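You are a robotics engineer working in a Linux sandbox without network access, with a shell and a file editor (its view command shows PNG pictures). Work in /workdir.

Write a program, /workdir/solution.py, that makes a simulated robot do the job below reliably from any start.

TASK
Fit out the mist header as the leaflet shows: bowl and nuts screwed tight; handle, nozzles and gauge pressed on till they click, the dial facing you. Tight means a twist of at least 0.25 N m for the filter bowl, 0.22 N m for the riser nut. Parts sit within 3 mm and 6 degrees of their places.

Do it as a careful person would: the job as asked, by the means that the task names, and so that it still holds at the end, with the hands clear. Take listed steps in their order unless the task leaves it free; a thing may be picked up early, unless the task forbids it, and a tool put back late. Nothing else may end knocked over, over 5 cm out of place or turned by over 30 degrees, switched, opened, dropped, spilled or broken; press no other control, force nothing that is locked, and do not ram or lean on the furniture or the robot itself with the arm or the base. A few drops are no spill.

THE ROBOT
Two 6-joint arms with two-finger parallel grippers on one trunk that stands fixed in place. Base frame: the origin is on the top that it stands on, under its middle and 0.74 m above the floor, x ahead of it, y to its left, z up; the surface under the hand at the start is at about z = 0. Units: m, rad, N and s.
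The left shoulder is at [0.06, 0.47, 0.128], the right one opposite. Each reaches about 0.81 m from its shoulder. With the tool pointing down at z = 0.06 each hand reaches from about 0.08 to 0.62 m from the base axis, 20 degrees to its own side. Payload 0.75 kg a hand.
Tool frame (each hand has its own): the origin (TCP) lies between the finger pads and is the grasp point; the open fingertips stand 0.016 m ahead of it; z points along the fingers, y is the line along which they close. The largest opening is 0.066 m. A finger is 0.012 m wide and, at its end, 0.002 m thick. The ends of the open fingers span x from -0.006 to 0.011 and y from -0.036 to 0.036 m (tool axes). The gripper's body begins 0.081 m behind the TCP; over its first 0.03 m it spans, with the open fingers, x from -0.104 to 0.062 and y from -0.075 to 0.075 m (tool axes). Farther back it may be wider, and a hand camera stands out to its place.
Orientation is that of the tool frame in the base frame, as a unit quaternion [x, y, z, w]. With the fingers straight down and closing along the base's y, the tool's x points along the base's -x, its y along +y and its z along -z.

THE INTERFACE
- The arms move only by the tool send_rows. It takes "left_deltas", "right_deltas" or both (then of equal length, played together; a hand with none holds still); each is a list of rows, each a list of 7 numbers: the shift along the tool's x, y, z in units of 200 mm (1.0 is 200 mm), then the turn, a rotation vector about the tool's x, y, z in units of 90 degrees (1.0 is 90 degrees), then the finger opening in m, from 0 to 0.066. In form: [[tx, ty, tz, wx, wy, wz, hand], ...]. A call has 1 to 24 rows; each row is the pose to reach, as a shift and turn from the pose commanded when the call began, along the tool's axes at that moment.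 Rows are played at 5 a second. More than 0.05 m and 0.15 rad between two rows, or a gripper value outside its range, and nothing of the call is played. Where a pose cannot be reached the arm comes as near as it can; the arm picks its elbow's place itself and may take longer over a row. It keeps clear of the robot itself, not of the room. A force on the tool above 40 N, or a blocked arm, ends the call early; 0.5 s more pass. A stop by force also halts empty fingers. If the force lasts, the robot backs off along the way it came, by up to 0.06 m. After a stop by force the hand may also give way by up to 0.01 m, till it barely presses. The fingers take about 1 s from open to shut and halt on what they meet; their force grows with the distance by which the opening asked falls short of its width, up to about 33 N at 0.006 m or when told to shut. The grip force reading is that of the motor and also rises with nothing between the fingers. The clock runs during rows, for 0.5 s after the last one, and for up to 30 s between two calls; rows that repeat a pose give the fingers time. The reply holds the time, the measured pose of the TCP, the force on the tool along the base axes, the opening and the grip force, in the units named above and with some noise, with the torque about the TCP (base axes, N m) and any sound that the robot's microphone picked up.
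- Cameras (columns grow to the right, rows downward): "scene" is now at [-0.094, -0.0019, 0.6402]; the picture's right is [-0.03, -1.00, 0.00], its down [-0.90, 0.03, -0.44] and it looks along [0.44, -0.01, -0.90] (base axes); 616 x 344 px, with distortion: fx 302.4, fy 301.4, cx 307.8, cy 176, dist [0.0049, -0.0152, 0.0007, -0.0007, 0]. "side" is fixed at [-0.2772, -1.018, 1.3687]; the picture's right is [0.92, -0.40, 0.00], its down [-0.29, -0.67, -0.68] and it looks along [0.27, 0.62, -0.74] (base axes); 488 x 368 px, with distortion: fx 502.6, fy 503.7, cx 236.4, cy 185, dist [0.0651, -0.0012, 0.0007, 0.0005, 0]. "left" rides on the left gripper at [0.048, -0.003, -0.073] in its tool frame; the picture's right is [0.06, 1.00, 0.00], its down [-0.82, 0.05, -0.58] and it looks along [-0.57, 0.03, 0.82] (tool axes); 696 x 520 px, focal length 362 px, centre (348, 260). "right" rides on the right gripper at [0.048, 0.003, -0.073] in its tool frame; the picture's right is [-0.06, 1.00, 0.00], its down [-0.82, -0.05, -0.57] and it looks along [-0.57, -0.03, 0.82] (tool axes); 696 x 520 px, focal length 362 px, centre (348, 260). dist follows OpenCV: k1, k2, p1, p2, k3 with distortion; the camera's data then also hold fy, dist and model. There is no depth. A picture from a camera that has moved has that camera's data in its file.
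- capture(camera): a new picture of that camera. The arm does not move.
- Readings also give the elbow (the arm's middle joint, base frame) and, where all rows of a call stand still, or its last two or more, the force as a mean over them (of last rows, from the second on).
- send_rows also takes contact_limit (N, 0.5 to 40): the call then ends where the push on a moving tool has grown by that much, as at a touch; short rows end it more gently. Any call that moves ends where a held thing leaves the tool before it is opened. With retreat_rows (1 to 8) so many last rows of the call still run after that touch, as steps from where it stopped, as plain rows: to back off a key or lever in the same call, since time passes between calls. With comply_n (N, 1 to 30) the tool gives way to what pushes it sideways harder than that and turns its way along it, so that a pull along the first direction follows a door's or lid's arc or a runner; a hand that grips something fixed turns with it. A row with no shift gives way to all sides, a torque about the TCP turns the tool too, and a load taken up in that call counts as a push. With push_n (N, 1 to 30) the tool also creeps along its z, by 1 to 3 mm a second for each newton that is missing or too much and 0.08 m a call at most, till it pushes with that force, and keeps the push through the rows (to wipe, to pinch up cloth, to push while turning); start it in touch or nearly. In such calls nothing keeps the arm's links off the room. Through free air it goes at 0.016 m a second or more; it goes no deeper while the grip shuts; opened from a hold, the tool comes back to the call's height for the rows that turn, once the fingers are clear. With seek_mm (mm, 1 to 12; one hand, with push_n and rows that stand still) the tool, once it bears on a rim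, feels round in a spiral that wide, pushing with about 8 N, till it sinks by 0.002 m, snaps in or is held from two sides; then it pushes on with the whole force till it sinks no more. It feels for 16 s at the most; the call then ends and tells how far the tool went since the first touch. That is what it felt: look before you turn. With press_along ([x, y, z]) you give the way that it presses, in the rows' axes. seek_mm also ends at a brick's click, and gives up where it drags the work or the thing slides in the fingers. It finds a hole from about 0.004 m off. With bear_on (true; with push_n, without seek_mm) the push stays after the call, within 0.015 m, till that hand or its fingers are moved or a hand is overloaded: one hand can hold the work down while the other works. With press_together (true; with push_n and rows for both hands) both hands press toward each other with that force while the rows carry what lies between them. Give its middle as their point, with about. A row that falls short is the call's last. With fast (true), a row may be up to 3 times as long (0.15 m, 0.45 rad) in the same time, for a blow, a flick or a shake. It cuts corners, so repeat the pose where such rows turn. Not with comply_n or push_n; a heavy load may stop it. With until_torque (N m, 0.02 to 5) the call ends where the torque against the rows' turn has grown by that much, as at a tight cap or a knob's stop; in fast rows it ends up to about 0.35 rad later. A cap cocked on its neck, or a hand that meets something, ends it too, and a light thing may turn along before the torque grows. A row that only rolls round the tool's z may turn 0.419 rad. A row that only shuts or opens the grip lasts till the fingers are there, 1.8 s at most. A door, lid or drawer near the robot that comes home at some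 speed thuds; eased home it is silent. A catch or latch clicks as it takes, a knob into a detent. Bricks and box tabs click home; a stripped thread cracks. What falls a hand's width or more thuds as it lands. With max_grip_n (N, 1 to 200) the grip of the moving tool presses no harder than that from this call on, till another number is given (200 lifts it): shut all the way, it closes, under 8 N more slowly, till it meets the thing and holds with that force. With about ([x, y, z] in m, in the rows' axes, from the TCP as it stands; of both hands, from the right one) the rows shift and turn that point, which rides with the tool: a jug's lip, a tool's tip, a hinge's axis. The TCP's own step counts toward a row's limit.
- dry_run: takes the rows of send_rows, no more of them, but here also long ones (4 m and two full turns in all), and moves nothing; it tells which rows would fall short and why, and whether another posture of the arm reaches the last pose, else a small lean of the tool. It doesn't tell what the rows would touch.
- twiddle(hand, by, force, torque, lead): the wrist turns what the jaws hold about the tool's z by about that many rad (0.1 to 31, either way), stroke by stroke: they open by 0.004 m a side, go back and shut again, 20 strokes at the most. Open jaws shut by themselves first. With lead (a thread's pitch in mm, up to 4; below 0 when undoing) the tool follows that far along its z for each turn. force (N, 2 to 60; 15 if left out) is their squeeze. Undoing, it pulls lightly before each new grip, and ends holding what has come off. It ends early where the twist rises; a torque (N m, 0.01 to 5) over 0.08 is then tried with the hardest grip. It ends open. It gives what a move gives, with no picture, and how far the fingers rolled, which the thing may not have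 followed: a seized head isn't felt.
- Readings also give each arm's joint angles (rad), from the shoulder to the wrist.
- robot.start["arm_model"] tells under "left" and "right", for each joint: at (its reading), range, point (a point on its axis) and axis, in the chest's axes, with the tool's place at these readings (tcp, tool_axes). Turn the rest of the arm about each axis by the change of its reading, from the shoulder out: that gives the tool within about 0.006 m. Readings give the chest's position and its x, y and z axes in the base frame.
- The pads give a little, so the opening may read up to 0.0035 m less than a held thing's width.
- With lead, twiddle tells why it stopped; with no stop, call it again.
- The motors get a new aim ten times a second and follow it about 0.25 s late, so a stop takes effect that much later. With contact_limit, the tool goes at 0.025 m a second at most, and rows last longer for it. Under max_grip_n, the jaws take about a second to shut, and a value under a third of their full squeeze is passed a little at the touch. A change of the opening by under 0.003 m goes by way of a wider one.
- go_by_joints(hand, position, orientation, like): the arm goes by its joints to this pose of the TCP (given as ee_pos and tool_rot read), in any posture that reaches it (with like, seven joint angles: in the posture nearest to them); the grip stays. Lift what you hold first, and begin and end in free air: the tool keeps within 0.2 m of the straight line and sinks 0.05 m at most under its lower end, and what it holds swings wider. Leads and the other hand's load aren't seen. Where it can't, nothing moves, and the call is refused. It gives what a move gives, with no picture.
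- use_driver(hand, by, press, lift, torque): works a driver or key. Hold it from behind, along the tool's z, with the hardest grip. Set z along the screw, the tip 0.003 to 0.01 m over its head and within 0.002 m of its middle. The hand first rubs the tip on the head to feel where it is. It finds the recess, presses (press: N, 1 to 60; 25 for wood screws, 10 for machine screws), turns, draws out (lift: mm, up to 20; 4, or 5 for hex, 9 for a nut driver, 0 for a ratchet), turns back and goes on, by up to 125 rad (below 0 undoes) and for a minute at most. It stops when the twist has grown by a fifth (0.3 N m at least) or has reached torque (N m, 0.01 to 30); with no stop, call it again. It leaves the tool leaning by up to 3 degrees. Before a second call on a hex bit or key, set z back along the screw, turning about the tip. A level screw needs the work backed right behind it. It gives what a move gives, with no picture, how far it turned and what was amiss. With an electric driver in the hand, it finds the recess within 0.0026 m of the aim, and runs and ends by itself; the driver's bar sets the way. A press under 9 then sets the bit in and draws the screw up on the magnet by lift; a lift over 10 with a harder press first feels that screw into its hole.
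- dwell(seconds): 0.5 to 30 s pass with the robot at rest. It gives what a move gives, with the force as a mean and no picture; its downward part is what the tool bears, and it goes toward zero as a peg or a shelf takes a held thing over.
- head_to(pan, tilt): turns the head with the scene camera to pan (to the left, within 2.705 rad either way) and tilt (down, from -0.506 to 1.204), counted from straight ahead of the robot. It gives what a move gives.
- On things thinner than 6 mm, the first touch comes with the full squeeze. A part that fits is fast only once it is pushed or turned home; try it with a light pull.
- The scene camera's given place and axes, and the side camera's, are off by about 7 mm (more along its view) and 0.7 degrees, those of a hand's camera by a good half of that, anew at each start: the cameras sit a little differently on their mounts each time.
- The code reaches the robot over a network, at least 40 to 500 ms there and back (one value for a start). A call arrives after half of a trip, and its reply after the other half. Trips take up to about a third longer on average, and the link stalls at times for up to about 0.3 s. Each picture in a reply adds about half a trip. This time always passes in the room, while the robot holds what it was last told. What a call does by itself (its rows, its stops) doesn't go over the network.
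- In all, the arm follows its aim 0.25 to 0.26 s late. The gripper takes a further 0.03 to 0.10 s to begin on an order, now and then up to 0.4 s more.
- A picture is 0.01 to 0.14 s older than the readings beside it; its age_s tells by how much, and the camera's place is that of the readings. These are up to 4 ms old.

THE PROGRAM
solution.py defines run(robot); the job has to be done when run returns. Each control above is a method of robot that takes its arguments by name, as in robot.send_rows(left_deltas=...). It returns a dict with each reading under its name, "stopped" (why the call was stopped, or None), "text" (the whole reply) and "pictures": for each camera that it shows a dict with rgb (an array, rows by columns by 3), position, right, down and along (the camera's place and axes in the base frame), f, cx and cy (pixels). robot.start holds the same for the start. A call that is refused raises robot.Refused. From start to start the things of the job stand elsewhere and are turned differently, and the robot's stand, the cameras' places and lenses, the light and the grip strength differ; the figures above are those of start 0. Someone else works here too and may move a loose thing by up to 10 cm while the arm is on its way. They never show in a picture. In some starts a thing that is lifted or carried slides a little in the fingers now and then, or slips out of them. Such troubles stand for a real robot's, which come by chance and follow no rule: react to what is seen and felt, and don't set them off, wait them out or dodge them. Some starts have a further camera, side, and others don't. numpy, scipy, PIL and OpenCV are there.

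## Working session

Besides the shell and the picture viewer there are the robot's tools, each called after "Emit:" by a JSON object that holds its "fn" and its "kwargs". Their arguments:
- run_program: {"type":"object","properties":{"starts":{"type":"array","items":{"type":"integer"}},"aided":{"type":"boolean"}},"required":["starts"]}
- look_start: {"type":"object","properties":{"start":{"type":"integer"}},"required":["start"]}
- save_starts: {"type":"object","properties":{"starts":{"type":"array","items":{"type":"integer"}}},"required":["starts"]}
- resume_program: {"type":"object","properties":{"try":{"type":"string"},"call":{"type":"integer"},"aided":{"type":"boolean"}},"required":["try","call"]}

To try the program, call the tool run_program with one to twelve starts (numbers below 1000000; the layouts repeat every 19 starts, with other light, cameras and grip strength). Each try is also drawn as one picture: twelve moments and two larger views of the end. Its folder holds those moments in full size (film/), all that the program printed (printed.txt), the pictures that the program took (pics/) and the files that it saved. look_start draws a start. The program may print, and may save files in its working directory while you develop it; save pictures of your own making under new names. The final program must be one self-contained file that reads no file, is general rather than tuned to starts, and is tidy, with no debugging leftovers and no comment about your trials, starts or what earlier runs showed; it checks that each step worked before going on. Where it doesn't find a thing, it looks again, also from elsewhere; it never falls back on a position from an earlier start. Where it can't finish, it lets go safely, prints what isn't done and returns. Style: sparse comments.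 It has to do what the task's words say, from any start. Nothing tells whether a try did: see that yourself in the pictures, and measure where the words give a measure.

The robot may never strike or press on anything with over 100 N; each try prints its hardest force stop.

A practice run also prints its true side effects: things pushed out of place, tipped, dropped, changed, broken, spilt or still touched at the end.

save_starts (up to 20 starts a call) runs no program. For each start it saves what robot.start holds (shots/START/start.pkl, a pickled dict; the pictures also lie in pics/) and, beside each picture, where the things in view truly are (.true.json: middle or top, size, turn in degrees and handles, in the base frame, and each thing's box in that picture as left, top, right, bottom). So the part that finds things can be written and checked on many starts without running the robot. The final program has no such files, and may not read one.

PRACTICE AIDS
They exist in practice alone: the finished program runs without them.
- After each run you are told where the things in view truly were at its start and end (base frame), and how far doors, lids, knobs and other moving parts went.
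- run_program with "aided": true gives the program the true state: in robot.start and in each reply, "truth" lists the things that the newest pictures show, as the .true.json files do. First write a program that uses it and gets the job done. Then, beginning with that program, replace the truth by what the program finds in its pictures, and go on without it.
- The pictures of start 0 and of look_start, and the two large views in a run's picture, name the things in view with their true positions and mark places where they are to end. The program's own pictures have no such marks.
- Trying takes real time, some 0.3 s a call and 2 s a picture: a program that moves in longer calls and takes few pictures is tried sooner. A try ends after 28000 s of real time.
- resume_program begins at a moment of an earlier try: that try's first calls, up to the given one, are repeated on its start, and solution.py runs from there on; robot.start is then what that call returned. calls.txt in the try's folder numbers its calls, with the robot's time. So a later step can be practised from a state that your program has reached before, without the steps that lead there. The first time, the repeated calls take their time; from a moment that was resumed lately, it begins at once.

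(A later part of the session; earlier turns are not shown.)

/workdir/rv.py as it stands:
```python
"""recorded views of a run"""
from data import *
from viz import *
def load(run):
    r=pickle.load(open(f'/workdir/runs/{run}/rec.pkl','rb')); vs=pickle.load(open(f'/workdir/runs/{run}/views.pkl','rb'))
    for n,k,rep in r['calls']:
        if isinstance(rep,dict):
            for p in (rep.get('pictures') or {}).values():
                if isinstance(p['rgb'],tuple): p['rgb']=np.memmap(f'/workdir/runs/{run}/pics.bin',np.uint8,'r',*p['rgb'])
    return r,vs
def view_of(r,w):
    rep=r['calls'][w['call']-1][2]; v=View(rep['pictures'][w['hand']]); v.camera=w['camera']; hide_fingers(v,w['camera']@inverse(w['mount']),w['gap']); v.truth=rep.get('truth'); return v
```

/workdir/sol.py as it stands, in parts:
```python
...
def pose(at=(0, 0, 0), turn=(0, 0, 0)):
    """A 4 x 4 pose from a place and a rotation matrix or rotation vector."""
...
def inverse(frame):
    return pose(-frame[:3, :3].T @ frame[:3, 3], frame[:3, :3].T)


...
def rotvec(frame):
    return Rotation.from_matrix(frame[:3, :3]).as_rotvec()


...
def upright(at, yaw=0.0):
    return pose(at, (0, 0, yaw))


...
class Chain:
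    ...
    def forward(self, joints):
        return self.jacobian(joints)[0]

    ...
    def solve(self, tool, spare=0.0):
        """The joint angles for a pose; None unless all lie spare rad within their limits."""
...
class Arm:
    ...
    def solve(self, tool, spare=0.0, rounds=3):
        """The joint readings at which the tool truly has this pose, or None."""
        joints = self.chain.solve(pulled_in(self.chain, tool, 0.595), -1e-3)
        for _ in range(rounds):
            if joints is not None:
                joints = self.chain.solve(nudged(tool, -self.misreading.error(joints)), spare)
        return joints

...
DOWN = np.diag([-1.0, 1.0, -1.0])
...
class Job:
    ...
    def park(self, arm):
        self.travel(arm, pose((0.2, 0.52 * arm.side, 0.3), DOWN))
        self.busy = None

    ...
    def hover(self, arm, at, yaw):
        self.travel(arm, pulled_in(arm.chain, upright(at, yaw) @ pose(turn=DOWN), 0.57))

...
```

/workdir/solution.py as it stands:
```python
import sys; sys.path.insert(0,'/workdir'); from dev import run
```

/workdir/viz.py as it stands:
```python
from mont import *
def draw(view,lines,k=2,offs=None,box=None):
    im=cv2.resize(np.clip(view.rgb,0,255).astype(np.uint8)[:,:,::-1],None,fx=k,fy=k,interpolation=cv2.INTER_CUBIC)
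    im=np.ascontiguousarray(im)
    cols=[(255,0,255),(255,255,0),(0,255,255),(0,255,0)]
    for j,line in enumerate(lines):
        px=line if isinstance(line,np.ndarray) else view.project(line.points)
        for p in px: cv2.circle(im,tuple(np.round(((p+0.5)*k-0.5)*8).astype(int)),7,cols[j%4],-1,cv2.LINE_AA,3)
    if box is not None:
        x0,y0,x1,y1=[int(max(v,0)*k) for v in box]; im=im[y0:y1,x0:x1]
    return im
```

```bash
cd /workdir && cat src/d_view.py src/e_fit.py src/h_find.py
```

```text
# ---------------------------------------------------------------- pictures

# Brightness counts for less than hue, since shading changes it.
TONES = np.array([[0.35, 0.35, 0.35], [1.0, 0.0, -1.0], [-0.7, 1.4, -0.7]], np.float32)
# Right beside a thing, the bench lies in its shade.
SHADED = np.vstack([0.88 * PALETTE[0], PALETTE[1:]])


def hues(rgb):
    """Brightness, red over green and green over blue, as logarithms."""
    return np.log(rgb + 8) @ np.array([[0, 1, 0], [1, -1, 1], [0, 0, -1]], np.float32)


def nearness(seen, paint):
    typical = hues(PALETTE[paint])
    scatter = 0.055 + 0.13 * norm(typical[1:] - hues(PALETTE[0])[1:]) ** 2 + 0.04 * (typical[0] < 4.1)
    miss = (seen - typical) / np.array([0.28, scatter, 1.2 * scatter], np.float32)
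    return (1 + np.einsum("...i,...i", miss, miss) / 10) ** -6


class View:
    """A picture without distortion, its colours scaled to the bench, and its camera's pose."""

    def __init__(self, picture, unsure=0):
        rgb, self.f, self.unsure = picture["rgb"], float(picture["f"]), unsure
        self.centre = np.array([picture["cx"], picture["cy"]], float) - 0.5
        if picture.get("dist") is not None:
            lens = [np.array([[self.f, 0, self.centre[0]], [0, fy, self.centre[1]], [0, 0, 1]])
                    for fy in (picture.get("fy", self.f), self.f)]
            rgb = cv2.undistort(rgb, lens[0], np.array(picture["dist"], float), None, lens[1])
        axes = np.array([picture[k] for k in ("right", "down", "along")], float).T
        self.camera = pose(picture["position"], Rotation.from_matrix(axes).as_matrix())
        self.rgb = rgb.astype(np.float32) * self.gain(rgb)
        self.tones = self.rgb @ TONES.T
        self.free = np.ones(rgb.shape[:2], bool)
        self.blurs, self.likenesses = {}, {}

    @staticmethod
    def gain(rgb):
        r, g, b = (cv2.blur(rgb, (5, 5))[::4, ::4].reshape(-1, 3).astype(np.float32) + 1).T
        woody = (r > 60) & (r > 1.15 * g) & (r < 1.7 * g) & (g > 1.15 * b) & (g < 2.1 * b)
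        if woody.mean() < 0.03:
            return np.ones(3, np.float32)
        return PALETTE[PAINT["wood"]] / np.median([r[woody], g[woody], b[woody]], axis=1)

    @property
    def eye(self):
        return self.camera[:3, 3]

    def project(self, points):
        local = carry(inverse(self.camera), points)
        return self.centre + self.f * local[..., :2] / np.maximum(local[..., 2:], 1e-3)

    def rays(self, pixels):
        flat = (np.asarray(pixels, float) - self.centre) / self.f
        return unit(np.concatenate([flat, np.ones_like(flat[..., :1])], -1)) @ self.camera[:3, :3].T

    def on_level(self, pixels, z):
        rays = self.rays(pixels)
        return self.eye + rays * (z - self.eye[2]) / np.minimum(rays[..., 2:], -0.02)

    def shows(self, pixels, border=3):
        rows, columns = self.free.shape
        u, v = np.round(np.moveaxis(np.clip(pixels, -9, 9999), -1, 0)).astype(int)
        inside = (u >= border) & (u < columns - border) & (v >= border) & (v < rows - border)
        return inside & self.free[np.clip(v, 0, rows - 1), np.clip(u, 0, columns - 1)]

    def sample(self, pixels, blur):
        if blur not in self.blurs:
            self.blurs[blur] = cv2.GaussianBlur(self.tones, (0, 0), blur)
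        pixels = pixels.astype(np.float32)
        return cv2.remap(self.blurs[blur], pixels[..., 0], pixels[..., 1], cv2.INTER_LINEAR,
                         borderMode=cv2.BORDER_REPLICATE)

    def likeness(self, paint):
        """For each pixel, how much it looks like this paint rather than the bench, from 0 to 1."""
        if not self.likenesses:
            self.likenesses["hues"] = hues(cv2.GaussianBlur(self.rgb, (0, 0), 0.6))
        if paint not in self.likenesses:
            own, wood = (nearness(self.likenesses["hues"], p) for p in (paint, PAINT["wood"]))
            self.likenesses[paint] = own / (own + wood * (paint != PAINT["wood"]) + 0.03)
        return self.likenesses[paint]


class Outline:
    """Points on the edges that a shape should show, with the change of colour across each."""

    def __init__(self, points, tangents, change):
        self.points, self.tangents, self.change = points, tangents, change

    def __len__(self):
        return len(self.points)

    def at(self, frame):
        return Outline(carry(frame, self.points), self.tangents @ frame[:3, :3].T, self.change)

    def only(self, keep):
        return Outline(self.points[keep], self.tangents[keep], self.change[keep])

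    def flat(self, view):
        pixels = view.project(self.points)
        along = unit(view.project(self.points + 1e-4 * self.tangents) - pixels)
        return pixels, along[:, ::-1] * (1, -1)


def outline(view, shape, around=Shape(), spacing=4.0):
    """The visible edges of shape, among the things around it."""
    step = spacing * norm(shape.frames[:, :3, 3] - view.eye).min() / view.f
    points, tangents, solids = shape.edges(view.eye, step)
    line = Outline(points, tangents, np.zeros((len(points), 3)))
    lengths = norm(np.cross(tangents, unit(points - view.eye)))
    keep = view.shows(view.project(points)) & (np.diff(np.floor(np.cumsum(lengths)), prepend=0) > 0)
    line, solids, world = line.only(keep), solids[keep], shape + around
    if len(line):
        away = line.points - view.eye
        keep = world.cast(view.eye, unit(away), 0.1 * MM)[0] > norm(away) - 0.3 * MM
        line, solids = line.only(keep), solids[keep]
    if len(line):
        pixels, normals = line.flat(view)
        hits = [world.cast(view.eye, view.rays(pixels + normals * k)) for k in (-2, -0.3, 0.3, 2)]
        far_a, a, b, far_b = (hit[1] for hit in hits)
        line.change = (SHADED[b] - SHADED[a]) @ TONES.T
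        keep = (a == far_a) & (b == far_b) & (a != PAINT["any"]) & (b != PAINT["any"])
        keep &= (norm(line.change) > 15) & ((hits[1][2] == solids) | (hits[2][2] == solids))
        line = line.only(keep)
    return line


def find_edges(view, line, reach):
    """Across each point: how far off the best edge of the right kind lies, and how clear it is."""
    pixels, normals = line.flat(view)
    offsets = np.arange(-reach - 1.5, reach + 1.6, 0.5)
    spots = pixels[:, None] + normals[:, None] * offsets[:, None]
    along = normals[:, None, ::-1] * (1, -1)
    colour = sum(view.sample(spots + k * along, 0.7) for k in (-1.2, 0, 1.2)) / 3
    slope = (colour[:, 4:] - colour[:, :-4]) / 2
    size = norm(line.change)[:, None]
    rise = np.einsum("nkc,nc->nk", slope, line.change / size)
    lit = unit((line.change / size)[:, None] + np.outer((-1, 0, 1), (0.45, 0.1, 0)))
    fitting = np.clip(np.einsum("nkc,nlc->nkl", unit(slope), lit).max(-1), 0, 1) ** 2
    strength = np.minimum(rise / (0.2 * size), 1.0) * fitting
    offsets = offsets[2:-2]
    peak = np.zeros(rise.shape, bool)
    peak[:, 1:-1] = (rise[:, 1:-1] >= rise[:, :-2]) & (rise[:, 1:-1] > rise[:, 2:])
    worth = np.where(peak, strength * np.exp(-0.5 * (offsets / reach) ** 2), 0)
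    worth[~view.shows(spots[:, 2:-2], 1)] = 0
    best, n = np.clip(worth.argmax(1), 1, len(offsets) - 2), np.arange(len(line))
    before, top, after = (rise[n, best + k] for k in (-1, 0, 1))
    fine = np.clip(0.5 * (before - after) / np.minimum(before - 2 * top + after, -1e-6), -1, 1)
    clear = np.where(worth[n, best] > 0.1, strength[n, best], 0)
    return offsets[best] + 0.5 * fine, clear


def slopes(view, line, about):
    """How each edge point moves across its edge, per shift and per turn about a point."""
    _, normals = line.flat(view)
    local = carry(inverse(view.camera), line.points)
    depth = local[:, 2:]
    push = np.hstack([normals, -(normals * local[:, :2]).sum(1, keepdims=True) / depth])
    push = (view.f * push / depth) @ view.camera[:3, :3].T
    return np.hstack([push, np.cross(line.points - about, push)])


def slide(view, line, reach):
    """The shift in the picture, up to reach pixels, that lays the outline best on edges."""
    step = 2.0 if reach > 12 else 1.0
    line = line.only(slice(None, None, len(line) // 250 + 1))
    pixels, normals = line.flat(view)
    run = np.arange(-reach, reach + 0.1, step)
    shifts = np.stack(np.meshgrid(run, run), -1).reshape(-1, 2)
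    spots = pixels[:, None] + shifts
    across = 1.2 * step * normals[:, None]
    change = view.sample(spots + across, 0.7 * step) - view.sample(spots - across, 0.7 * step)
    size = norm(line.change)[:, None]
    rise = np.einsum("nkc,nc->nk", change, line.change / size)
    worth = np.clip(rise / (0.5 * size), 0, 1) * (rise / (norm(change) + 1e-3)) ** 4
    worth = np.where(view.shows(spots), worth, 0.2).mean(0)
    worth *= 1 - 0.15 * (norm(shifts) / reach) ** 2
    return shifts[worth.argmax()]


class Fit:
    """A pose fitted to a picture; share is the part of the outline that lies on edges."""

    def __init__(self, frame, share=0.0, count=0, weight=None):
        self.frame, self.share, self.count, self.weight = frame, share, count, weight

    def good(self, share=0.55, count=25):
        return self.share >= share and self.count >= count


def doubt(frame, shift, turn):
    """The weight of a guess that is good to so many mm and degrees along a frame's axes."""
    axes = np.kron(np.eye(2), frame[:3, :3])
    sigma = np.r_[np.ones(3) * shift * MM, np.ones(3) * turn * DEG]
    return axes @ np.diag(sigma ** -2) @ axes.T


def fit(view, trace, guess, weight, about=None, search=0, reaches=(6, 4, 2.5, 2)):
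    """Moves a pose till the outline trace(pose) lies on the picture's edges.

    The guess holds it back with weight, as a shift and a turn about the point about.
    """
    about = guess[:3, 3] if about is None else about
    pivot = carry(inverse(guess), about)
    frame, seen = guess, np.zeros((6, 6))
    for reach in (None,) * bool(search) + tuple(reaches):
        line = trace(frame)
        if len(line) < 8:
            return Fit(guess)
        if reach is None:
            offset = line.flat(view)[1] @ slide(view, line, search)
            clear, scale = np.ones(len(line)), 1e3
        else:
            (offset, clear), scale = find_edges(view, line, reach), 0.25 * reach + 0.2
        at = carry(frame, pivot)
        slope, step = slopes(view, line, at), np.zeros(6)
        strain = np.r_[at - about, rotvec(frame @ inverse(guess))]
        for soft in (3, 2, 1.5, 1, 1):
            trust = clear / (1 + ((offset - slope @ step) / (soft * scale)) ** 2) ** 2
            trust = trust / (max(scale, 1.0) if reach else 4.0) ** 2
            seen = slope.T @ (slope * trust[:, None])
            step = np.linalg.solve(seen + weight, slope.T @ (trust * offset) - weight @ strain)
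        frame = twist(step[:3], step[3:], at) @ frame
    on_edge = (np.abs(offset - slope @ step) < 1.2) & (clear > 0.25)
    return Fit(frame, on_edge.mean(), int(on_edge.sum()), seen)


# ---------------------------------------------------------------- finding things

CELL = 4 * MM
GRID = np.stack(np.meshgrid(np.arange(-0.08, 0.7, CELL), np.arange(-0.62, 0.62, CELL), [0.0],
                            indexing="ij"), -1)[:, :, 0]
UNTELLING = [PAINT[name] for name in ("wood", "any", "hole", "brass")]


def lookup(image, pixels, outside=0.0):
    pixels = np.clip(pixels, -9, 9999).astype(np.float32)
    return cv2.remap(image, pixels, None, cv2.INTER_LINEAR, borderValue=outside)


def spot_bar(view, height, areas):
    """Where something that lies about along y shows best; areas(x, y) gives its paints, in mm."""
    pixels = view.project(GRID + height * Z)
    run = np.arange(-70, 71) * CELL / MM
    u, v = np.meshgrid(run, run, indexing="ij")
    best = (-1.0, None)
    for yaw in np.arange(-120, -59, 2) * DEG:
        paints = areas(u * np.cos(yaw) + v * np.sin(yaw), v * np.cos(yaw) - u * np.sin(yaw))
        worth = sum(cv2.filter2D(lookup(view.likeness(PAINT[name]), pixels), -1,
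                                 (area / area.sum()).astype(np.float32), borderType=cv2.BORDER_CONSTANT)
                    for name, area in paints.items())
        at = np.unravel_index(worth.argmax(), worth.shape)
        best = max(best, (worth[at], upright(GRID[at], yaw)), key=lambda option: option[0])
    return best[1]


def spot_header(view):
    """The header's pose, or None: a white bar on wood, with the dark filter head near one end."""
    def areas(x, y):
        head = np.hypot(x - FILTER_X, y)
        return {"white": (abs(x - 10) < 222) & (abs(y) < 9) & (head > 34), "black": head < 20,
                "wood": (abs(x) < 262) & (abs(y) < 45) & (head > 45) & ((abs(y) > 30) | (x > 248))}

    guess = spot_bar(view, 50 * MM, areas)
    found = fit(view, lambda frame: outline(view, HEADER.at(frame), spacing=2), guess,
                doubt(guess, (15, 15, 1), (0.3, 0.3, 3)), search=8, reaches=(3, 2, 2))
    return upright(found.frame[:3, 3] * (1, 1, 0), yaw_of(found.frame)) if found.good(0.45) else None


def spot_leaflet(view, header):
    """The pose of the leaflet's foot, which stands behind the header, or None."""
    inside = np.array([(x, 0, z) for x in np.linspace(-200, 200, 21) for z in (6, 14)]
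                      + [(x, 0, z) for x in (-203, 203) for z in range(20, 200, 12)]) * MM
    outside = np.array([(x, 0, -8) for x in np.linspace(-200, 200, 42)]
                       + [(x, 0, z) for x in (-219, 219) for z in range(20, 200, 12)]) * MM
    lean = pose(turn=LEAFLET.frames[0, :3, :3])
    paper = view.likeness(PAINT["steel"])
    shifts = np.stack(np.meshgrid(np.arange(-0.2, 0.2, CELL), np.arange(0.08, 0.3, CELL), [0]), -1)
    places, best = carry(header, shifts.reshape(-1, 1, 3)), (0.35, None)
    for yaw in yaw_of(header) + np.arange(-20, 21, 1.5) * DEG:
        turn = pose(turn=Z * yaw) @ lean
        worth = (lookup(paper, view.project(places + carry(turn, inside)), 0.3)
                 - lookup(paper, view.project(places + carry(turn, outside)), 0.3)).mean(1)
        best = max(best, (worth.max(), upright(places[worth.argmax(), 0], yaw)), key=lambda option: option[0])
    return best[1]


def uncovered(view, shape):
    """The pixels in which none of shape shows, other than its wood."""
    mask = np.zeros(view.free.shape, np.uint8)
    angle = (np.arange(12) + 0.5) * np.pi / 6
    ring = np.array([(np.cos(a), np.sin(a), z) for a in angle for z in (-1, 1)])
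    for frame, half, boxy, paints in zip(*shape.fields()):
        corners = carry(frame, (np.sign(ring) if boxy else ring) * half)
        if paints[0] != PAINT["wood"] and (corners - view.eye).dot(view.camera[:3, 2]).max() > 0.02:
            pixels = np.clip(view.project(corners), -9999, 9999).astype(np.int32)
            cv2.fillConvexPoly(mask, cv2.convexHull(pixels), 1)
    return (view.free & (cv2.dilate(mask, np.ones((3, 3), np.uint8)) == 0)).astype(np.float32)


def probes(view, shape):
    """Points that show shape from this view with their paints, and points just around it."""
    pixels = view.project(shape.cloud(15 * MM))
    low, high = pixels.min(0), pixels.max(0)
    step = max(norm(high - low) / 36, 0.7)
    grid = np.stack(np.meshgrid(*(np.arange(a - 5 * step, b + 5 * step, step) for a, b in zip(low, high))), -1)
    rays = view.rays(grid.reshape(-1, 2))
    depth, paint, _ = shape.cast(view.eye, rays)
    hit = (paint != PAINT["wood"]).astype(np.uint8).reshape(grid.shape[:2])
    around = cv2.dilate(hit, np.ones((9, 9), np.uint8)) > cv2.dilate(hit, np.ones((3, 3), np.uint8))
    points = view.eye + rays * np.where(np.isfinite(depth), depth, np.median(depth[hit.ravel() > 0]))[:, None]
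    inner, outer = (at[::len(at) // 70 + 1] for at in map(np.flatnonzero, (~np.isin(paint, UNTELLING), around)))
    return points[inner], paint[inner], points[outer]


def resemblance(view, shape, shifts, clear):
    """How well shape, shifted by each of shifts, stands out from the bench in the clear pixels."""
    inner, paints, outer = probes(view, shape)
    inner, outer = (view.project(points + shifts[:, None]) for points in (inner, outer))
    own, beside = np.zeros(inner.shape[:2]), np.zeros(outer.shape[:2])
    for paint in set(paints):
        own[:, paints == paint] = lookup(view.likeness(paint), inner[:, paints == paint])
        beside = np.maximum(beside, lookup(view.likeness(paint), outer))
    inner, outer = lookup(clear, inner), lookup(clear, outer)
    return (((own * inner).sum(1) / (inner.sum(1) + 0.1 * len(paints))
             - (beside * outer).sum(1) / (outer.sum(1) + 1e-3)) * np.minimum(inner.mean(1) / 0.5, 1))


def sightings(view, kind, stances, clear, count=5):
    """The places where a part shows best in one of the stances, as (worth, pose)."""
    paints = set(kind.shape.paints.ravel()) - set(UNTELLING)
    hint = np.max([view.likeness(paint) for paint in paints], 0) * clear
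    found = []
    for stance in stances:
        keys = carry(stance, [(x * kind.width, 0, kind.grip) for x in (0, -0.45, 0.45)])
        cells = GRID[np.max([lookup(hint, view.project(GRID + key)) for key in keys], 0) > 0.5]
        cells = cells[(cells - view.eye) @ view.camera[:3, 2] > 0.08]
        tiles = np.floor(cells[:, :2] / 0.1) @ (100, 1)
        for tile in np.unique(tiles):
            near = cells[tiles == tile]
            middle = near.mean(0)
            worth = resemblance(view, kind.shape.at(moved(stance, middle)), near - middle, clear)
            found += [(worth[i], moved(stance, near[i])) for i in np.flatnonzero(worth > 0.25)]
    best = []
    for worth, frame in sorted(found, key=lambda option: -option[0]):
        if len(best) < count and all(norm(frame[:3, 3] - other[:3, 3]) > 0.03 for _, other in best):
            best.append((worth, frame))
    return best
```

```bash
cd /workdir && cat dev.py; cat t5.py; cat t2.py; grep -n "TROUBLE" runs/020_start77/log.txt | cut -c1-200; sed -n '/MOVE/p' runs/020_start77/log.txt | cut -c1-220 | tail -14
```

```text
"""dev wrapper: logs what the job does"""
import sys,traceback,time,pickle,os
import sol
from sol import *
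from rec import Recorder
TN={'seal':'filter seal','screen':'filter screen','bowl':'filter bowl','riser':'riser','nut':'riser nut','nozzle':'mist nozzle','handle':'valve handle','gauge':'pressure gauge'}
def show(f): return np.r_[f[:3,3]/MM,rotvec(f)/DEG]
def d6(a,b): g=gap(a,b); return np.r_[g[:3]/MM,g[3:]/DEG]
def hook(cls,name,after=None,before=None):
    f=cls.__dict__[name]; static=isinstance(f,staticmethod); f=f.__func__ if static else f
    def g(*a,**k):
        c=before(*a,**k) if before else None
        r=f(*a,**k)
        if after: after(r,c,*a,**k)
        return r
    setattr(cls,name,staticmethod(g) if static else g)
def install(R):
    L=R.log; fits=[]; R.views=[]
    f0=sol.fit
    def fit(*a,**k): r=f0(*a,**k); fits.append(r); del fits[:-4]; return r
    sol.fit=fit
    q=lambda f:'%.2f/%d'%(f.share,f.count)
    def tr(kind,near):
        c=[t for t in R.truth or [] if t['name']==TN[kind.name]]
        if not c: return ''
        t=min(c,key=lambda t:norm(np.array(t['centre'][:2])-near[:2,3])); return 'TRUE %s z%.0f tilt%s yaw%s'%(np.array(t['centre'][:2])*1e3,t['foot_top_z'][0]*1e3,t['tilt'],t['yaw'])
    hook(Arm,'find_self',lambda r,c,a,*x:L('self',r,q(fits[-1]),d6(c,a.tool)),lambda a,*x:a.tool)
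    hook(Arm,'find_mount',lambda r,c,a,*x:L('mount',r,q(fits[-1]),show(inverse(camera_mount(a.hand))@a.mount)))
    hook(Arm,'find_load',lambda r,c,a,*x:L('load',r,q(fits[-2]),q(fits[-1]),d6(c,a.held),'gap %.1f'%(a.gap/MM),tr(a.load.kind,a.tool@a.held),'is',(a.tool@a.held)[:3,3]/MM),lambda a,*x:a.held)
    def look(v,c,a):
        if R.views: R.views[-1]['camera']=R.views[-1].pop('view').camera
        R.views.append(dict(call=len(R.calls),hand=a.hand,tool=a.tool,mount=a.mount,gap=a.gap,view=v,load=a.load and a.load.kind.name,held=a.held))
    hook(Arm,'look',look)
    def chk(r,c,b,v,t,rise=.3):
        if rise>.5 or t not in b.loose or (not r and v.shows(v.project(t.frame[:3,3]),20)): L('check',t.kind.name,r,'kept' if t in b.loose else 'GONE',q(fits[-1]),d6(c,t.frame),t.frame[:3,3]/MM)
    hook(Bench,'check',chk,lambda b,v,t,rise=0:t.frame)
    def srch(r,c,b,*a):
        new=[t for t in b.loose if t not in c]
        if new: L('found',*['%s(%.0f,%.0f)'%(t.kind.name,*t.frame[:2,3]/MM) for t in new],'missing',[k.name for k in STEPS if b.missing(k)>0])
    hook(Bench,'search',srch,lambda b,*a:list(b.loose))
    hook(Job,'fetch',None,lambda j,m:L('=== MOVE',m.thing.kind.name,m.arm.hand,'x',m.x,'from',m.frame[:3,3]/MM,'to',m.spot is not None and m.spot[:3,3]/MM,'tilt %.0f'%(np.arcsin(-m.hold[2,0])/DEG),'yaw %.0f'%(yaw_of(m.frame@m.hold)/DEG)))
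    hook(Planner,'stroke',lambda r,c,*a:L('stroke',r[0].hand,'%.0f'%(r[1]/DEG),np.array(r[2:])))
    def line(r,c,a,goal,step=.006):
        if step<.005: L('  down',d6(goal,a.tool)[:3],'foot %.1f'%((a.tool@a.held)[2,3]/MM),a.force)
    hook(Arm,'line',line)
    def play(r,c,a,path,**o):
        n=sys._getframe(2).f_code.co_name
        if n=='press': L('  press foot %.1f'%((a.tool@a.held)[2,3]/MM),a.force)
        if n=='swing' and a.opening==0:
            l=sys._getframe(3).f_locals; tq=-a.torque@a.tool[:3,2]
            if tq>.18 or not r or norm(gap(a.true_pose(path[-1]),a.tool)[:2])>3*MM: L('  turn %.2f tq %.2f z %.2f'%(l['thing'].turned,tq,a.torque[2]),'tight',l['tight'],d6(a.true_pose(path[-1]),a.tool)[:3],a.force,'base %.2f'%np.median(l['running'] or [.1]))
    hook(Arm,'play',play)
    hook(Job,'tighten',lambda r,c,j,t,s:L('screwed %.2f'%t.turned))
    def mt(r,c,b,v,t,*a,**k):
        if sys._getframe(2).f_code.co_name=='confirm': L('confirm',t.kind.name,q(r),d6(*(f@pose(Z*t.kind.height/2) for f in(t.frame,r.frame))),tr(t.kind,t.frame))
    hook(Bench,'match',mt)
    hook(Arm,'settle',lambda r,c,a,g,w:len(R.calls)>c[0] and L('  settle',c[1],'>',d6(g,a.tool)[:3],len(R.calls)-c[0],'elbow %.2f'%a.joints[2]),lambda a,g,w:(len(R.calls),d6(g,a.tool)[:3]))
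    def ck(j,*a):
        if 'ckpt' not in os.listdir('.'): os.mkdir('ckpt')
        with open('ckpt/%d.pkl'%len(R.calls),'wb') as f: P(f).dump(j)
    hook(Job,'fit_next',None,ck)
    hook(Job,'find_header',lambda r,c,j:L('header',show(j.bench.header)))
    t0=Trouble.__init__
    def tinit(s,*a,**k): t0(s,*a,**k); L('!!! TROUBLE',*a); print('trouble at call',len(R.calls),*[str(x)[:90] for x in a])
    Trouble.__init__=tinit
class P(pickle.Pickler):
    def persistent_id(s,o): return o.name if isinstance(o,Kind) else 'ROBOT' if isinstance(o,Recorder) else None
def restore(f,R):
    class U(pickle.Unpickler):
        def persistent_load(s,i): return R if i=='ROBOT' else {k.name:k for k in STEPS}[i]
    return U(open(f,'rb')).load()
def run(robot):
    R=Recorder(robot); install(R); mode=open('/workdir/mode').read().split()
    if mode and mode[0]=='only':
        asm=Job.assemble
        def part(j):
            for k,xs in j.todo.items():
                if k.name not in mode[1:]:
                    ghosts=[Thing(k,j.bench.seat(k,x)) for x in xs]; xs.clear()
                    if k.name not in('handle','gauge'): j.bench.fixed=np.vstack([j.bench.fixed]+[g.cloud for g in ghosts])
            asm(j)
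        Job.assemble=part; Job.make_room=lambda j:False
    if mode and mode[0]=='resume':
        def prep(j):
            j.__dict__.update(restore('/workdir/runs/%s/ckpt/%s.pkl'%tuple(mode[1:3]),R).__dict__); L=R.log('header',show(j.bench.header))
        Job.__init__=lambda j,r:None; Job.prepare=prep
    try: sol.run(R)
    except Exception: R.log(traceback.format_exc()); print(traceback.format_exc()[-400:])
    import resource; R.log('cpu',time.process_time(),'mem',resource.getrusage(0).ru_maxrss//1000,'wall',{k:round(v) for k,v in R.wall.items()})
    if R.views: R.views[-1]['camera']=R.views[-1].pop('view').camera
    pickle.dump(R.views,open('views.pkl','wb')); R.save()
from rv import *
import sys
r,vs=load(sys.argv[1]); h=sys.argv[2]
for i in range(int(sys.argv[3]),int(sys.argv[4])):
    n,k,rep=r['calls'][i]
    if n=="capture": print(i+1,n); continue
    if not isinstance(rep,dict): print(i+1,n,rep); continue
    rows=k.get(h+'_deltas'); R=Rotation.from_quat(rep[h+'_tool_rot']).as_matrix()
    print(i+1,n[:6],len(rows) if rows else '', np.array(rows[-1][:3])*200 if rows else '', '%.3f'%(rows[-1][5]*np.pi/2) if rows else '','yaw %.3f'%yaw_of(R),np.array(rep[h+'_ee_pos'])*1e3,np.array(rep[h+'_force']),np.array(rep[h+'_ft_torque']),'%.1f'%(rep[h+'_finger_gap']*1e3),rep[h+'_finger_force'],rep['stopped'] or '')
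from rv import *
import sys
run=sys.argv[1]; calls=[int(c) for c in sys.argv[3:]]; k=float(sys.argv[2])
r,vs=load(run); ims=[]
import re
H=[l for l in open(f'runs/{run}/log.txt') if ' header ' in l][0]; h=np.array(re.findall(r'-?\d+\.\d*',H.split('header')[1]),float); H=pose(h[:3]*MM,h[3:]*DEG)
K={k.name:k for k in STEPS}
for i,w in enumerate(vs):
    if w['call'] in calls:
        v=view_of(r,w); tool=w['camera']@inverse(w['mount']); L=[]; held=Shape()
        if w['load']:
            nx=vs[i+1] if i+1<len(vs) and vs[i+1]['load'] else w
            held=K[w['load']].shape.at(tool@nx['held']); L=[outline(v,held)]
        L.append(outline(v,HEADER.at(H),held))
        ims.append(lab(draw(v,L,k),w['call']))
mont(ims,'view/a.png')
202:[488 932] !!! TROUBLE the arm can't get there
205:[492 941] !!! TROUBLE the arm can't get there
208:[496 950] !!! TROUBLE the arm can't get there
211:[500 960] !!! TROUBLE the arm can't get there
214:[504 969] !!! TROUBLE the arm can't get there
217:[508 978] !!! TROUBLE the arm can't get there
220:[512 988] !!! TROUBLE the arm can't get there
223:[516 997] !!! TROUBLE the arm can't get there
[83 162] === MOVE bowl left x -105 from [395.  410.1   0.1] to False tilt -0 yaw 120
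[174 346] === MOVE riser right x 190 from [142.7  30.9  -0. ] to False tilt -0 yaw -105
[203 394] === MOVE riser left x 50 from [159.2  71.7   8. ] to False tilt -0 yaw 105
[233 441] === MOVE riser right x 120 from [121.1 -10.7   8. ] to False tilt 7 yaw -90
[262 489] === MOVE nut right x 190 from [ 330.8 -385.9   -0. ] to False tilt -0 yaw -165
[373 702] === MOVE nut right x 120 from [ 231.1 -126.4    0.1] to False tilt -0 yaw -120
[483 910] === MOVE nut left x 50 from [   3.1 -105.7    0. ] to False tilt -0 yaw 75
[491 936] === MOVE nut left x 50 from [   3.1 -105.7    0. ] to False tilt -0 yaw 75
[495 945] === MOVE nut left x 50 from [   3.1 -105.7    0. ] to False tilt -0 yaw 75
[499 954] === MOVE nut left x 50 from [   3.1 -105.7    0. ] to False tilt -0 yaw 75
[503 963] === MOVE nut left x 50 from [   3.1 -105.7    0. ] to False tilt -0 yaw 75
[507 972] === MOVE nut left x 50 from [   3.1 -105.7    0. ] to False tilt -0 yaw 75
[511 982] === MOVE nut left x 50 from [   3.1 -105.7    0. ] to False tilt -0 yaw 75
[515 991] === MOVE nut left x 50 from [   3.1 -105.7    0. ] to False tilt -0 yaw 75
```

```bash
cd /workdir && python3 - <<'E'
from rv import *
r,vs=load('020_start77')
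for i in range(482,493):
    n,k,rep=r['calls'][i]
    print(i+1,n,len(k.get('left_deltas',[])) , rep['text'][:900] if isinstance(rep,dict) and i in(487,) else '', (np.array(rep['left_ee_pos']),rep['left_joint angles']) if isinstance(rep,dict) and 'left_ee_pos' in rep else '')
E
sed -n 195,210p runs/020_start77/log.txt | cut -c1-200
```

```text
483 capture 0  
484 send_rows 0  (array([0.21, 0.52, 0.3 ]), [-0.264, -0.623, 0.0, 1.876, -0.056, 1.862, -0.182])
485 send_rows 0  (array([0.21, 0.52, 0.3 ]), [-0.264, -0.623, 0.0, 1.876, -0.056, 1.862, -0.182])
486 go_by_joints 0  (array([0.21, 0.52, 0.3 ]), [-0.264, -0.623, 0.0, 1.876, -0.056, 1.862, -0.182])
487 send_rows 24  (array([0.22, 0.11, 0.33]), [1.169, 0.178, 0.0, 0.984, -0.059, 1.957, -0.11])
488 send_rows 22 time: 931.8
left_ee_pos: [0.0251, -0.0245, 0.2395]
left_tool_rot: [0.761, 0.648, 0.012, 0.028]
left_force: [0.7, 0.0, 1.8]
left_ft_torque: [0.08, -0.02, -0.06]
left_finger_gap: 0.0515
left_finger_force: 0.0
left_joint angles: [1.665, 0.529, 0.0, 0.764, -0.059, 1.826, -0.084]
left_elbow: [0.041, 0.2681, 0.3569]
left hand out of reach, approached as far as the arm can: row 14 (row 14: the arm would meet the robot's body; short by 0.017 m and 0.017 rad)
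right_ee_pos: [0.2131, -0.5202, 0.3008]
right_tool_rot: [-0.013, 1.0, 0.021, 0.002]
right_force: [1.0, 0.0, 0.1]
right_ft_torque: [-0.02, -0.02, -0.07]
right_finger_gap: 0.0447
right_finger_force: 0.1
right_joint angles: [-0.365, -0.606, 0.0, 1.866, 0.042, 1.895, -0.379]
right_elbow: [-0.0541, -0.4262, 0.4091]
left joints allow a turn about the tool's z of: [0.0, 0.0]
chest position: [0.0, 0.0, 0.1279]
chest axes: [[1.0, 0.0, 0.0], [0.0, 1.0 (array([ 0.03, -0.02,  0.24]), [1.665, 0.529, 0.0, 0.764, -0.059, 1.826, -0.084])
489 go_by_joints 0  (array([ 0.03, -0.02,  0.24]), [1.665, 0.531, 0.0, 0.764, -0.061, 1.833, -0.084])
490 send_rows 1  (array([ 0.02, -0.02,  0.24]), [1.665, 0.529, 0.0, 0.759, -0.059, 1.829, -0.084])
491 send_rows 5  (array([ 0.02, -0.02,  0.28]), [1.665, 0.653, 0.0, 0.41, -0.059, 2.058, -0.087])
492 send_rows 14  (array([ 0.02, -0.03,  0.24]), [1.663, 0.553, 0.0, 0.726, -0.059, 1.84, -0.084])
493 go_by_joints 0  (array([ 0.02, -0.03,  0.24]), [1.665, 0.555, 0.0, 0.721, -0.061, 1.848, -0.084])
[477 902]   turn 19.10 tq 0.41 z 0.41 tight 1 [0.7 0.3 3.8] [-0.3 -1.   7.5] base 0.10
[478 903]   turn 19.11 tq 0.55 z 0.55 tight 1 [0.5 0.1 3.7] [-0.8 -1.   7.6] base 0.10
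[482 910] screwed 19.11
[483 910] self True 0.90/290 [ 0.1  0.3  0.1 -0.   0.   0. ]
[483 910] confirm nut 0.86/71 [-0.9  0.5  2.1  0.2 -2.1 -0. ] TRUE [340. -20.] z69 tilt0 yaw-12.0
[483 910] === MOVE nut left x 50 from [   3.1 -105.7    0. ] to False tilt -0 yaw 75
[488 932]   < send_rows {} None ["left hand out of reach, approached as far as the arm can: row 14 (row 14: the arm would meet the robot's body; short by 0.017 m and 0.017 rad)"]
[488 932] !!! TROUBLE the arm can't get there
[491 936] === MOVE nut left x 50 from [   3.1 -105.7    0. ] to False tilt -0 yaw 75
[492 941]   < send_rows {} None ["left hand out of reach, approached as far as the arm can: row 6 (row 6: the arm would meet the robot's body; short by 0.013 m and 0.0 rad)"]
[492 941] !!! TROUBLE the arm can't get there
[495 945] === MOVE nut left x 50 from [   3.1 -105.7    0. ] to False tilt -0 yaw 75
[496 950]   < send_rows {} None ["left hand out of reach, approached as far as the arm can: row 5 (row 5: the arm would meet the robot's body; short by 0.012 m and 0.0 rad)"]
[496 950] !!! TROUBLE the arm can't get there
[499 954] === MOVE nut left x 50 from [   3.1 -105.7    0. ] to False tilt -0 yaw 75
[500 960]   < send_rows {} None ["left hand out of reach, approached as far as the arm can: row 5 (row 5: the arm would meet the robot's body; short by 0.01 m and 0.0 rad)"]
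```

View /workdir/runs/020_start77/film.png

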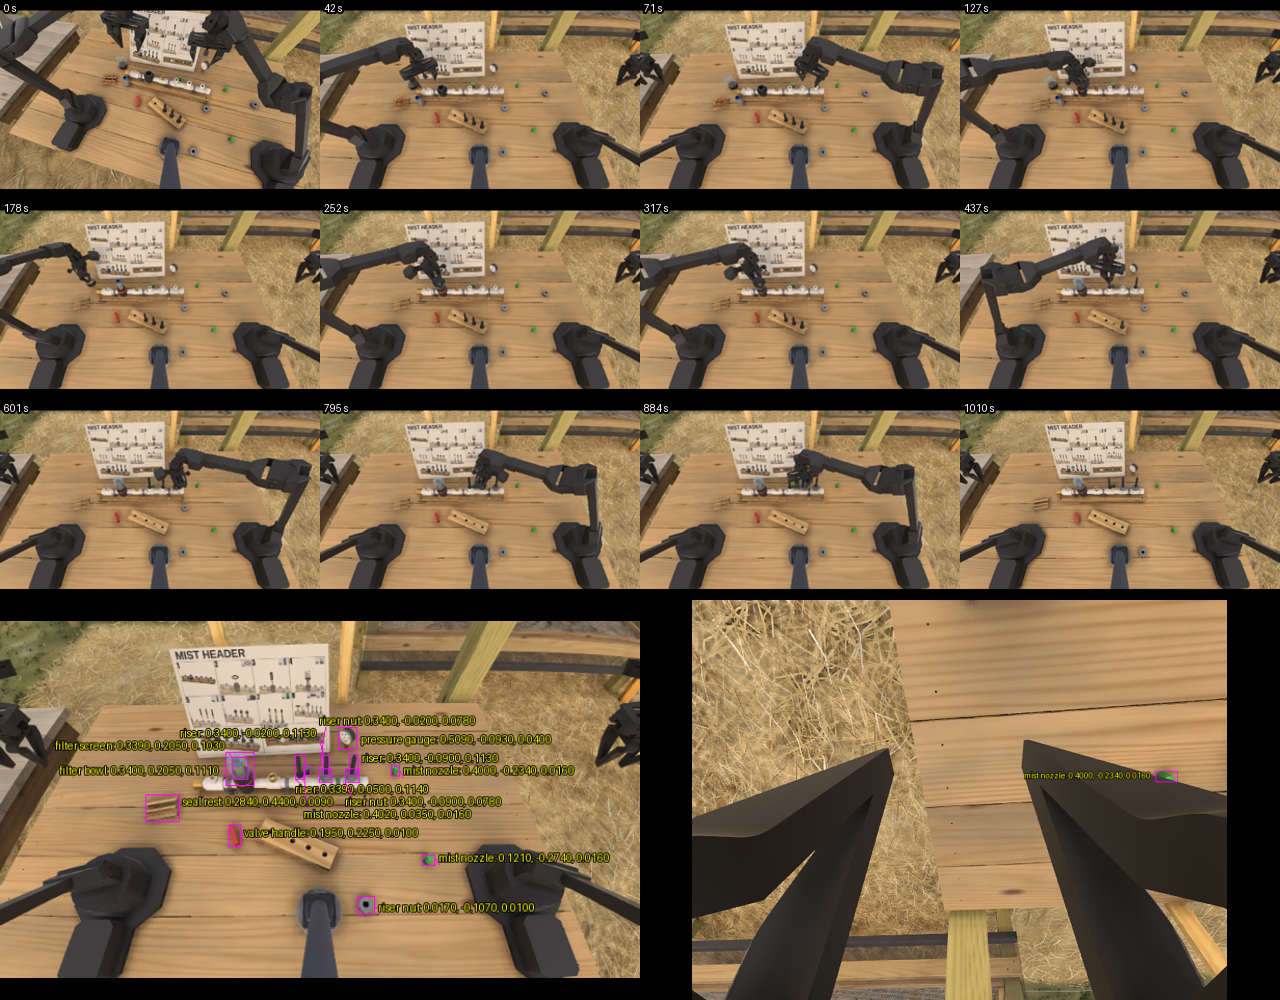

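```bash
cd /workdir && cat > exp3.py <<'E'
from sol import *
import pickle
def run(robot):
    job=Job(robot); out=[]
    rng=np.random.default_rng(0)
    for arm in job.arms: job.park(arm)
    for arm in job.arms:
        job.hover(arm,(0.2,0.15*arm.side,0.2),0)
        base=arm.chain.forward(arm.aim); n=0
        while n<260:
            at=np.array([rng.uniform(-0.06,0.16),rng.uniform(-0.14,0.22)*arm.side,rng.uniform(0.02,0.3)])
            tool=upright(at,rng.uniform(-np.pi,np.pi))@pose(turn=Y*rng.uniform(-.3,.3))@pose(turn=DOWN)
            j=arm.chain.solve(tool,0.12)
            if j is None or abs(j[5]-arm.aim[5])>2.9: continue
            mid=arm.chain.forward((j+arm.aim)/2); mid=pose((0.2,at[1]*0.5+0.075*arm.side,max(at[2],0.15)),mid[:3,:3])
            pre=pose((0.2,at[1]*0.5+0.075*arm.side,max(at[2],0.15)),tool[:3,:3])
            rows=[[*(s[:3,3]/0.2).tolist(),*(rotvec(s)/(np.pi/2)).tolist(),0.05] for s in (inverse(base)@t for t in (mid,pre,tool))]
            try: r=robot.dry_run(**{arm.hand+'_deltas':rows}); t=r['text'] if isinstance(r,dict) else str(r)
            except robot.Refused as e: t='REF '+str(e)
            out.append((arm.hand,tool,j,t)); n+=1
        job.park(arm)
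    pickle.dump(out,open('dry.pkl','wb'))
    for o in out[:6]: print(o[1][:3,3],o[3][:300])
E
echo "import sys; sys.path.insert(0,'/workdir'); from exp3 import run" > solution.py
grep -n "MOVE\|TROUBLE\|screwed\|stroke" runs/020_start85/log.txt | cut -c1-170 | head -60
```

```text
11:[32 72] === MOVE seal left x -105 from [283.1 233.6  18. ] to False tilt -0 yaw 135
25:[62 129] === MOVE screen left x -105 from [165.4 239.7   0. ] to False tilt -0 yaw 120
37:[84 159] === MOVE bowl left x -105 from [232.3 126.3  -0.4] to False tilt 7 yaw 120
55:[115 199] stroke left 0 [ 4.2 10.   5.6]
66:[179 351] screwed 18.89
69:[180 351] === MOVE riser right x 190 from [341.8 -92.5   7.9] to False tilt -0 yaw -105
83:[211 399] === MOVE riser right x 120 from [ 346.2 -139.     8. ] to False tilt -0 yaw -60
96:[239 440] === MOVE riser right x 50 from [ 348.5 -184.     7.9] to False tilt 14 yaw -180
111:[262 470] === MOVE nut right x 190 from [ 457.  -321.6    0. ] to False tilt -0 yaw 165
132:[293 521] stroke right 0 [ 5.6 11.4  8.5]
147:[371 670] screwed 19.69
150:[372 670] === MOVE nut right x 120 from [ 220.3 -163.8    0.1] to False tilt -0 yaw -120
170:[402 714] stroke right 0 [ 5.7 11.5  7.9]
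185:[474 863] screwed 19.41
188:[475 863] === MOVE nut right x 50 from [532.7 -36.8   0.1] to False tilt 14 yaw -150
190:[481 879] !!! TROUBLE the nut isn't where it was
195:[496 905] === MOVE nut right x 50 from [ 537.  -127.3   -0. ] to False tilt 14 yaw -60
216:[532 965] stroke right -7 [3.4 5.2 5. ]
300:[847 1353] screwed 18.06
303:[848 1353] === MOVE nozzle right x 190 from [ 167.5 -266.4   -0. ] to False tilt -0 yaw -120
321:[877 1394] === MOVE nozzle right x 120 from [ 397.5 -399.9   -0. ] to False tilt -0 yaw -165
341:[908 1434] === MOVE nozzle right x 50 from [ 432.5 -268.    -0. ] to False tilt 14 yaw -60
364:[941 1480] === MOVE handle left x -190 from [545.5 126.5   0. ] to False tilt 21 yaw 84
384:[978 1532] === MOVE gauge left x -25 from [150.8 -44.   -0. ] to False tilt 21 yaw -134
437:[1096 1658] !!! TROUBLE the gauge didn't go on
441:[1108 1678] !!! TROUBLE the gauge didn't stay where it was set down
443:[1115 1690] === MOVE gauge left x -25 from [375.8 474.7   0. ] to False tilt 21 yaw 99
445:[1119 1700] !!! TROUBLE the gauge isn't where it was
447:[1126 1712] === MOVE gauge left x -25 from [375.8 474.8   0. ] to False tilt 21 yaw 98
449:[1130 1723] !!! TROUBLE the gauge isn't where it was
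451:[1137 1735] === MOVE gauge left x -25 from [375.7 474.8   0. ] to False tilt 21 yaw 98
453:[1141 1746] !!! TROUBLE the gauge isn't where it was
455:[1148 1758] === MOVE gauge left x -25 from [375.9 475.2   0. ] to False tilt 21 yaw 97
457:[1152 1769] !!! TROUBLE the gauge isn't where it was
459:[1159 1781] === MOVE gauge left x -25 from [375.8 474.9   0. ] to False tilt 21 yaw 98
461:[1163 1792] !!! TROUBLE the gauge isn't where it was
463:[1170 1803] === MOVE gauge left x -25 from [375.7 474.9   0. ] to False tilt 21 yaw 98
465:[1174 1814] !!! TROUBLE the gauge isn't where it was
467:[1181 1826] === MOVE gauge left x -25 from [378.7 478.9   0. ] to False tilt 21 yaw 86
469:[1185 1837] !!! TROUBLE the gauge isn't where it was
```

Emit:
{"fn": "run_program", "kwargs": {"starts": [0], "aided": true}}

```text
start 0: the program ran to its end; ended at 217 s after 538 calls; force stops 0; side effects: none; picture: runs/021_start0/film.png
truly, at the start (base frame, m): filter seal middle [0.13, 0.313, 0.021], turned -97.0 degrees; filter screen middle [0.4, 0.292, 0.039], turned 160.0 degrees; riser middle [0.232, -0.005, 0.056], turned -98.0 degrees; riser middle [0.226, -0.049, 0.056], turned -98.0 degrees; riser middle [0.22, -0.094, 0.056], turned -98.0 degrees; valve handle middle [0.107, 0.18, 0.01], turned 167.0 degrees; filter bowl middle [0.133, 0.008, 0.043], turned -166.0 degrees; pressure gauge middle [0.064, -0.096, 0.04], turned -1.0 degrees; riser nut middle [0.168, -0.213, 0.01], turned -79.0 degrees; mist nozzle middle [0.316, -0.224, 0.016], turned -137.0 degrees; riser nut middle [0.378, -0.228, 0.01], turned -157.0 degrees; mist nozzle middle [0.322, -0.316, 0.016], turned 50.0 degrees; riser nut middle [0.423, -0.049, 0.01], turned -155.0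 degrees; mist nozzle middle [0.473, -0.026, 0.016], turned 81.0 degrees; fittings block middle [0.231, -0.015, 0.011], turned -98.0 degrees; seal rest middle [0.13, 0.313, 0.009], turned -97.0 degrees
truly, at the end (base frame, m): filter seal middle [0.13, 0.313, 0.021], turned -97.0 degrees; filter screen middle [0.4, 0.292, 0.039], turned 160.0 degrees; riser middle [0.232, -0.005, 0.056], turned -98.0 degrees; riser middle [0.226, -0.049, 0.056], turned -98.0 degrees; riser middle [0.22, -0.094, 0.056], turned -98.0 degrees; valve handle middle [0.107, 0.18, 0.01], turned 167.0 degrees; filter bowl middle [0.133, 0.008, 0.043], turned -166.0 degrees; pressure gauge middle [0.064, -0.096, 0.04], turned -1.0 degrees; riser nut middle [0.168, -0.213, 0.01], turned -79.0 degrees; mist nozzle middle [0.316, -0.224, 0.016], turned -137.0 degrees; riser nut middle [0.378, -0.228, 0.01], turned -157.0 degrees; mist nozzle middle [0.322, -0.316, 0.016], turned 50.0 degrees; riser nut middle [0.423, -0.049, 0.01], turned -155.0 degrees; mist nozzle middle [0.473, -0.026, 0.016], turned 81.0 degrees; seal rest middle [0.13, 0.313, 0.009], turned -97.0 degrees
[ 0.08013157 -0.04287678  0.03147259] left hand would fall short: row 3 (row 3: the arm would meet the robot's body; short by 0.079 m and 0.0 rad; another posture of the arm reaches the last pose)
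[0.14080623 0.07838888 0.22425904] every row is in reach
[-0.02135576  0.17074441  0.17160914] every row is in reach
[0.02440906 0.21899558 0.29463389] every row is in reach
[9.14582807e-02 1.17126325e-05 5.78270214e-02] every row is in reach
[ 0.06573656 -0.02412702  0.18640401] every row is in reach
```

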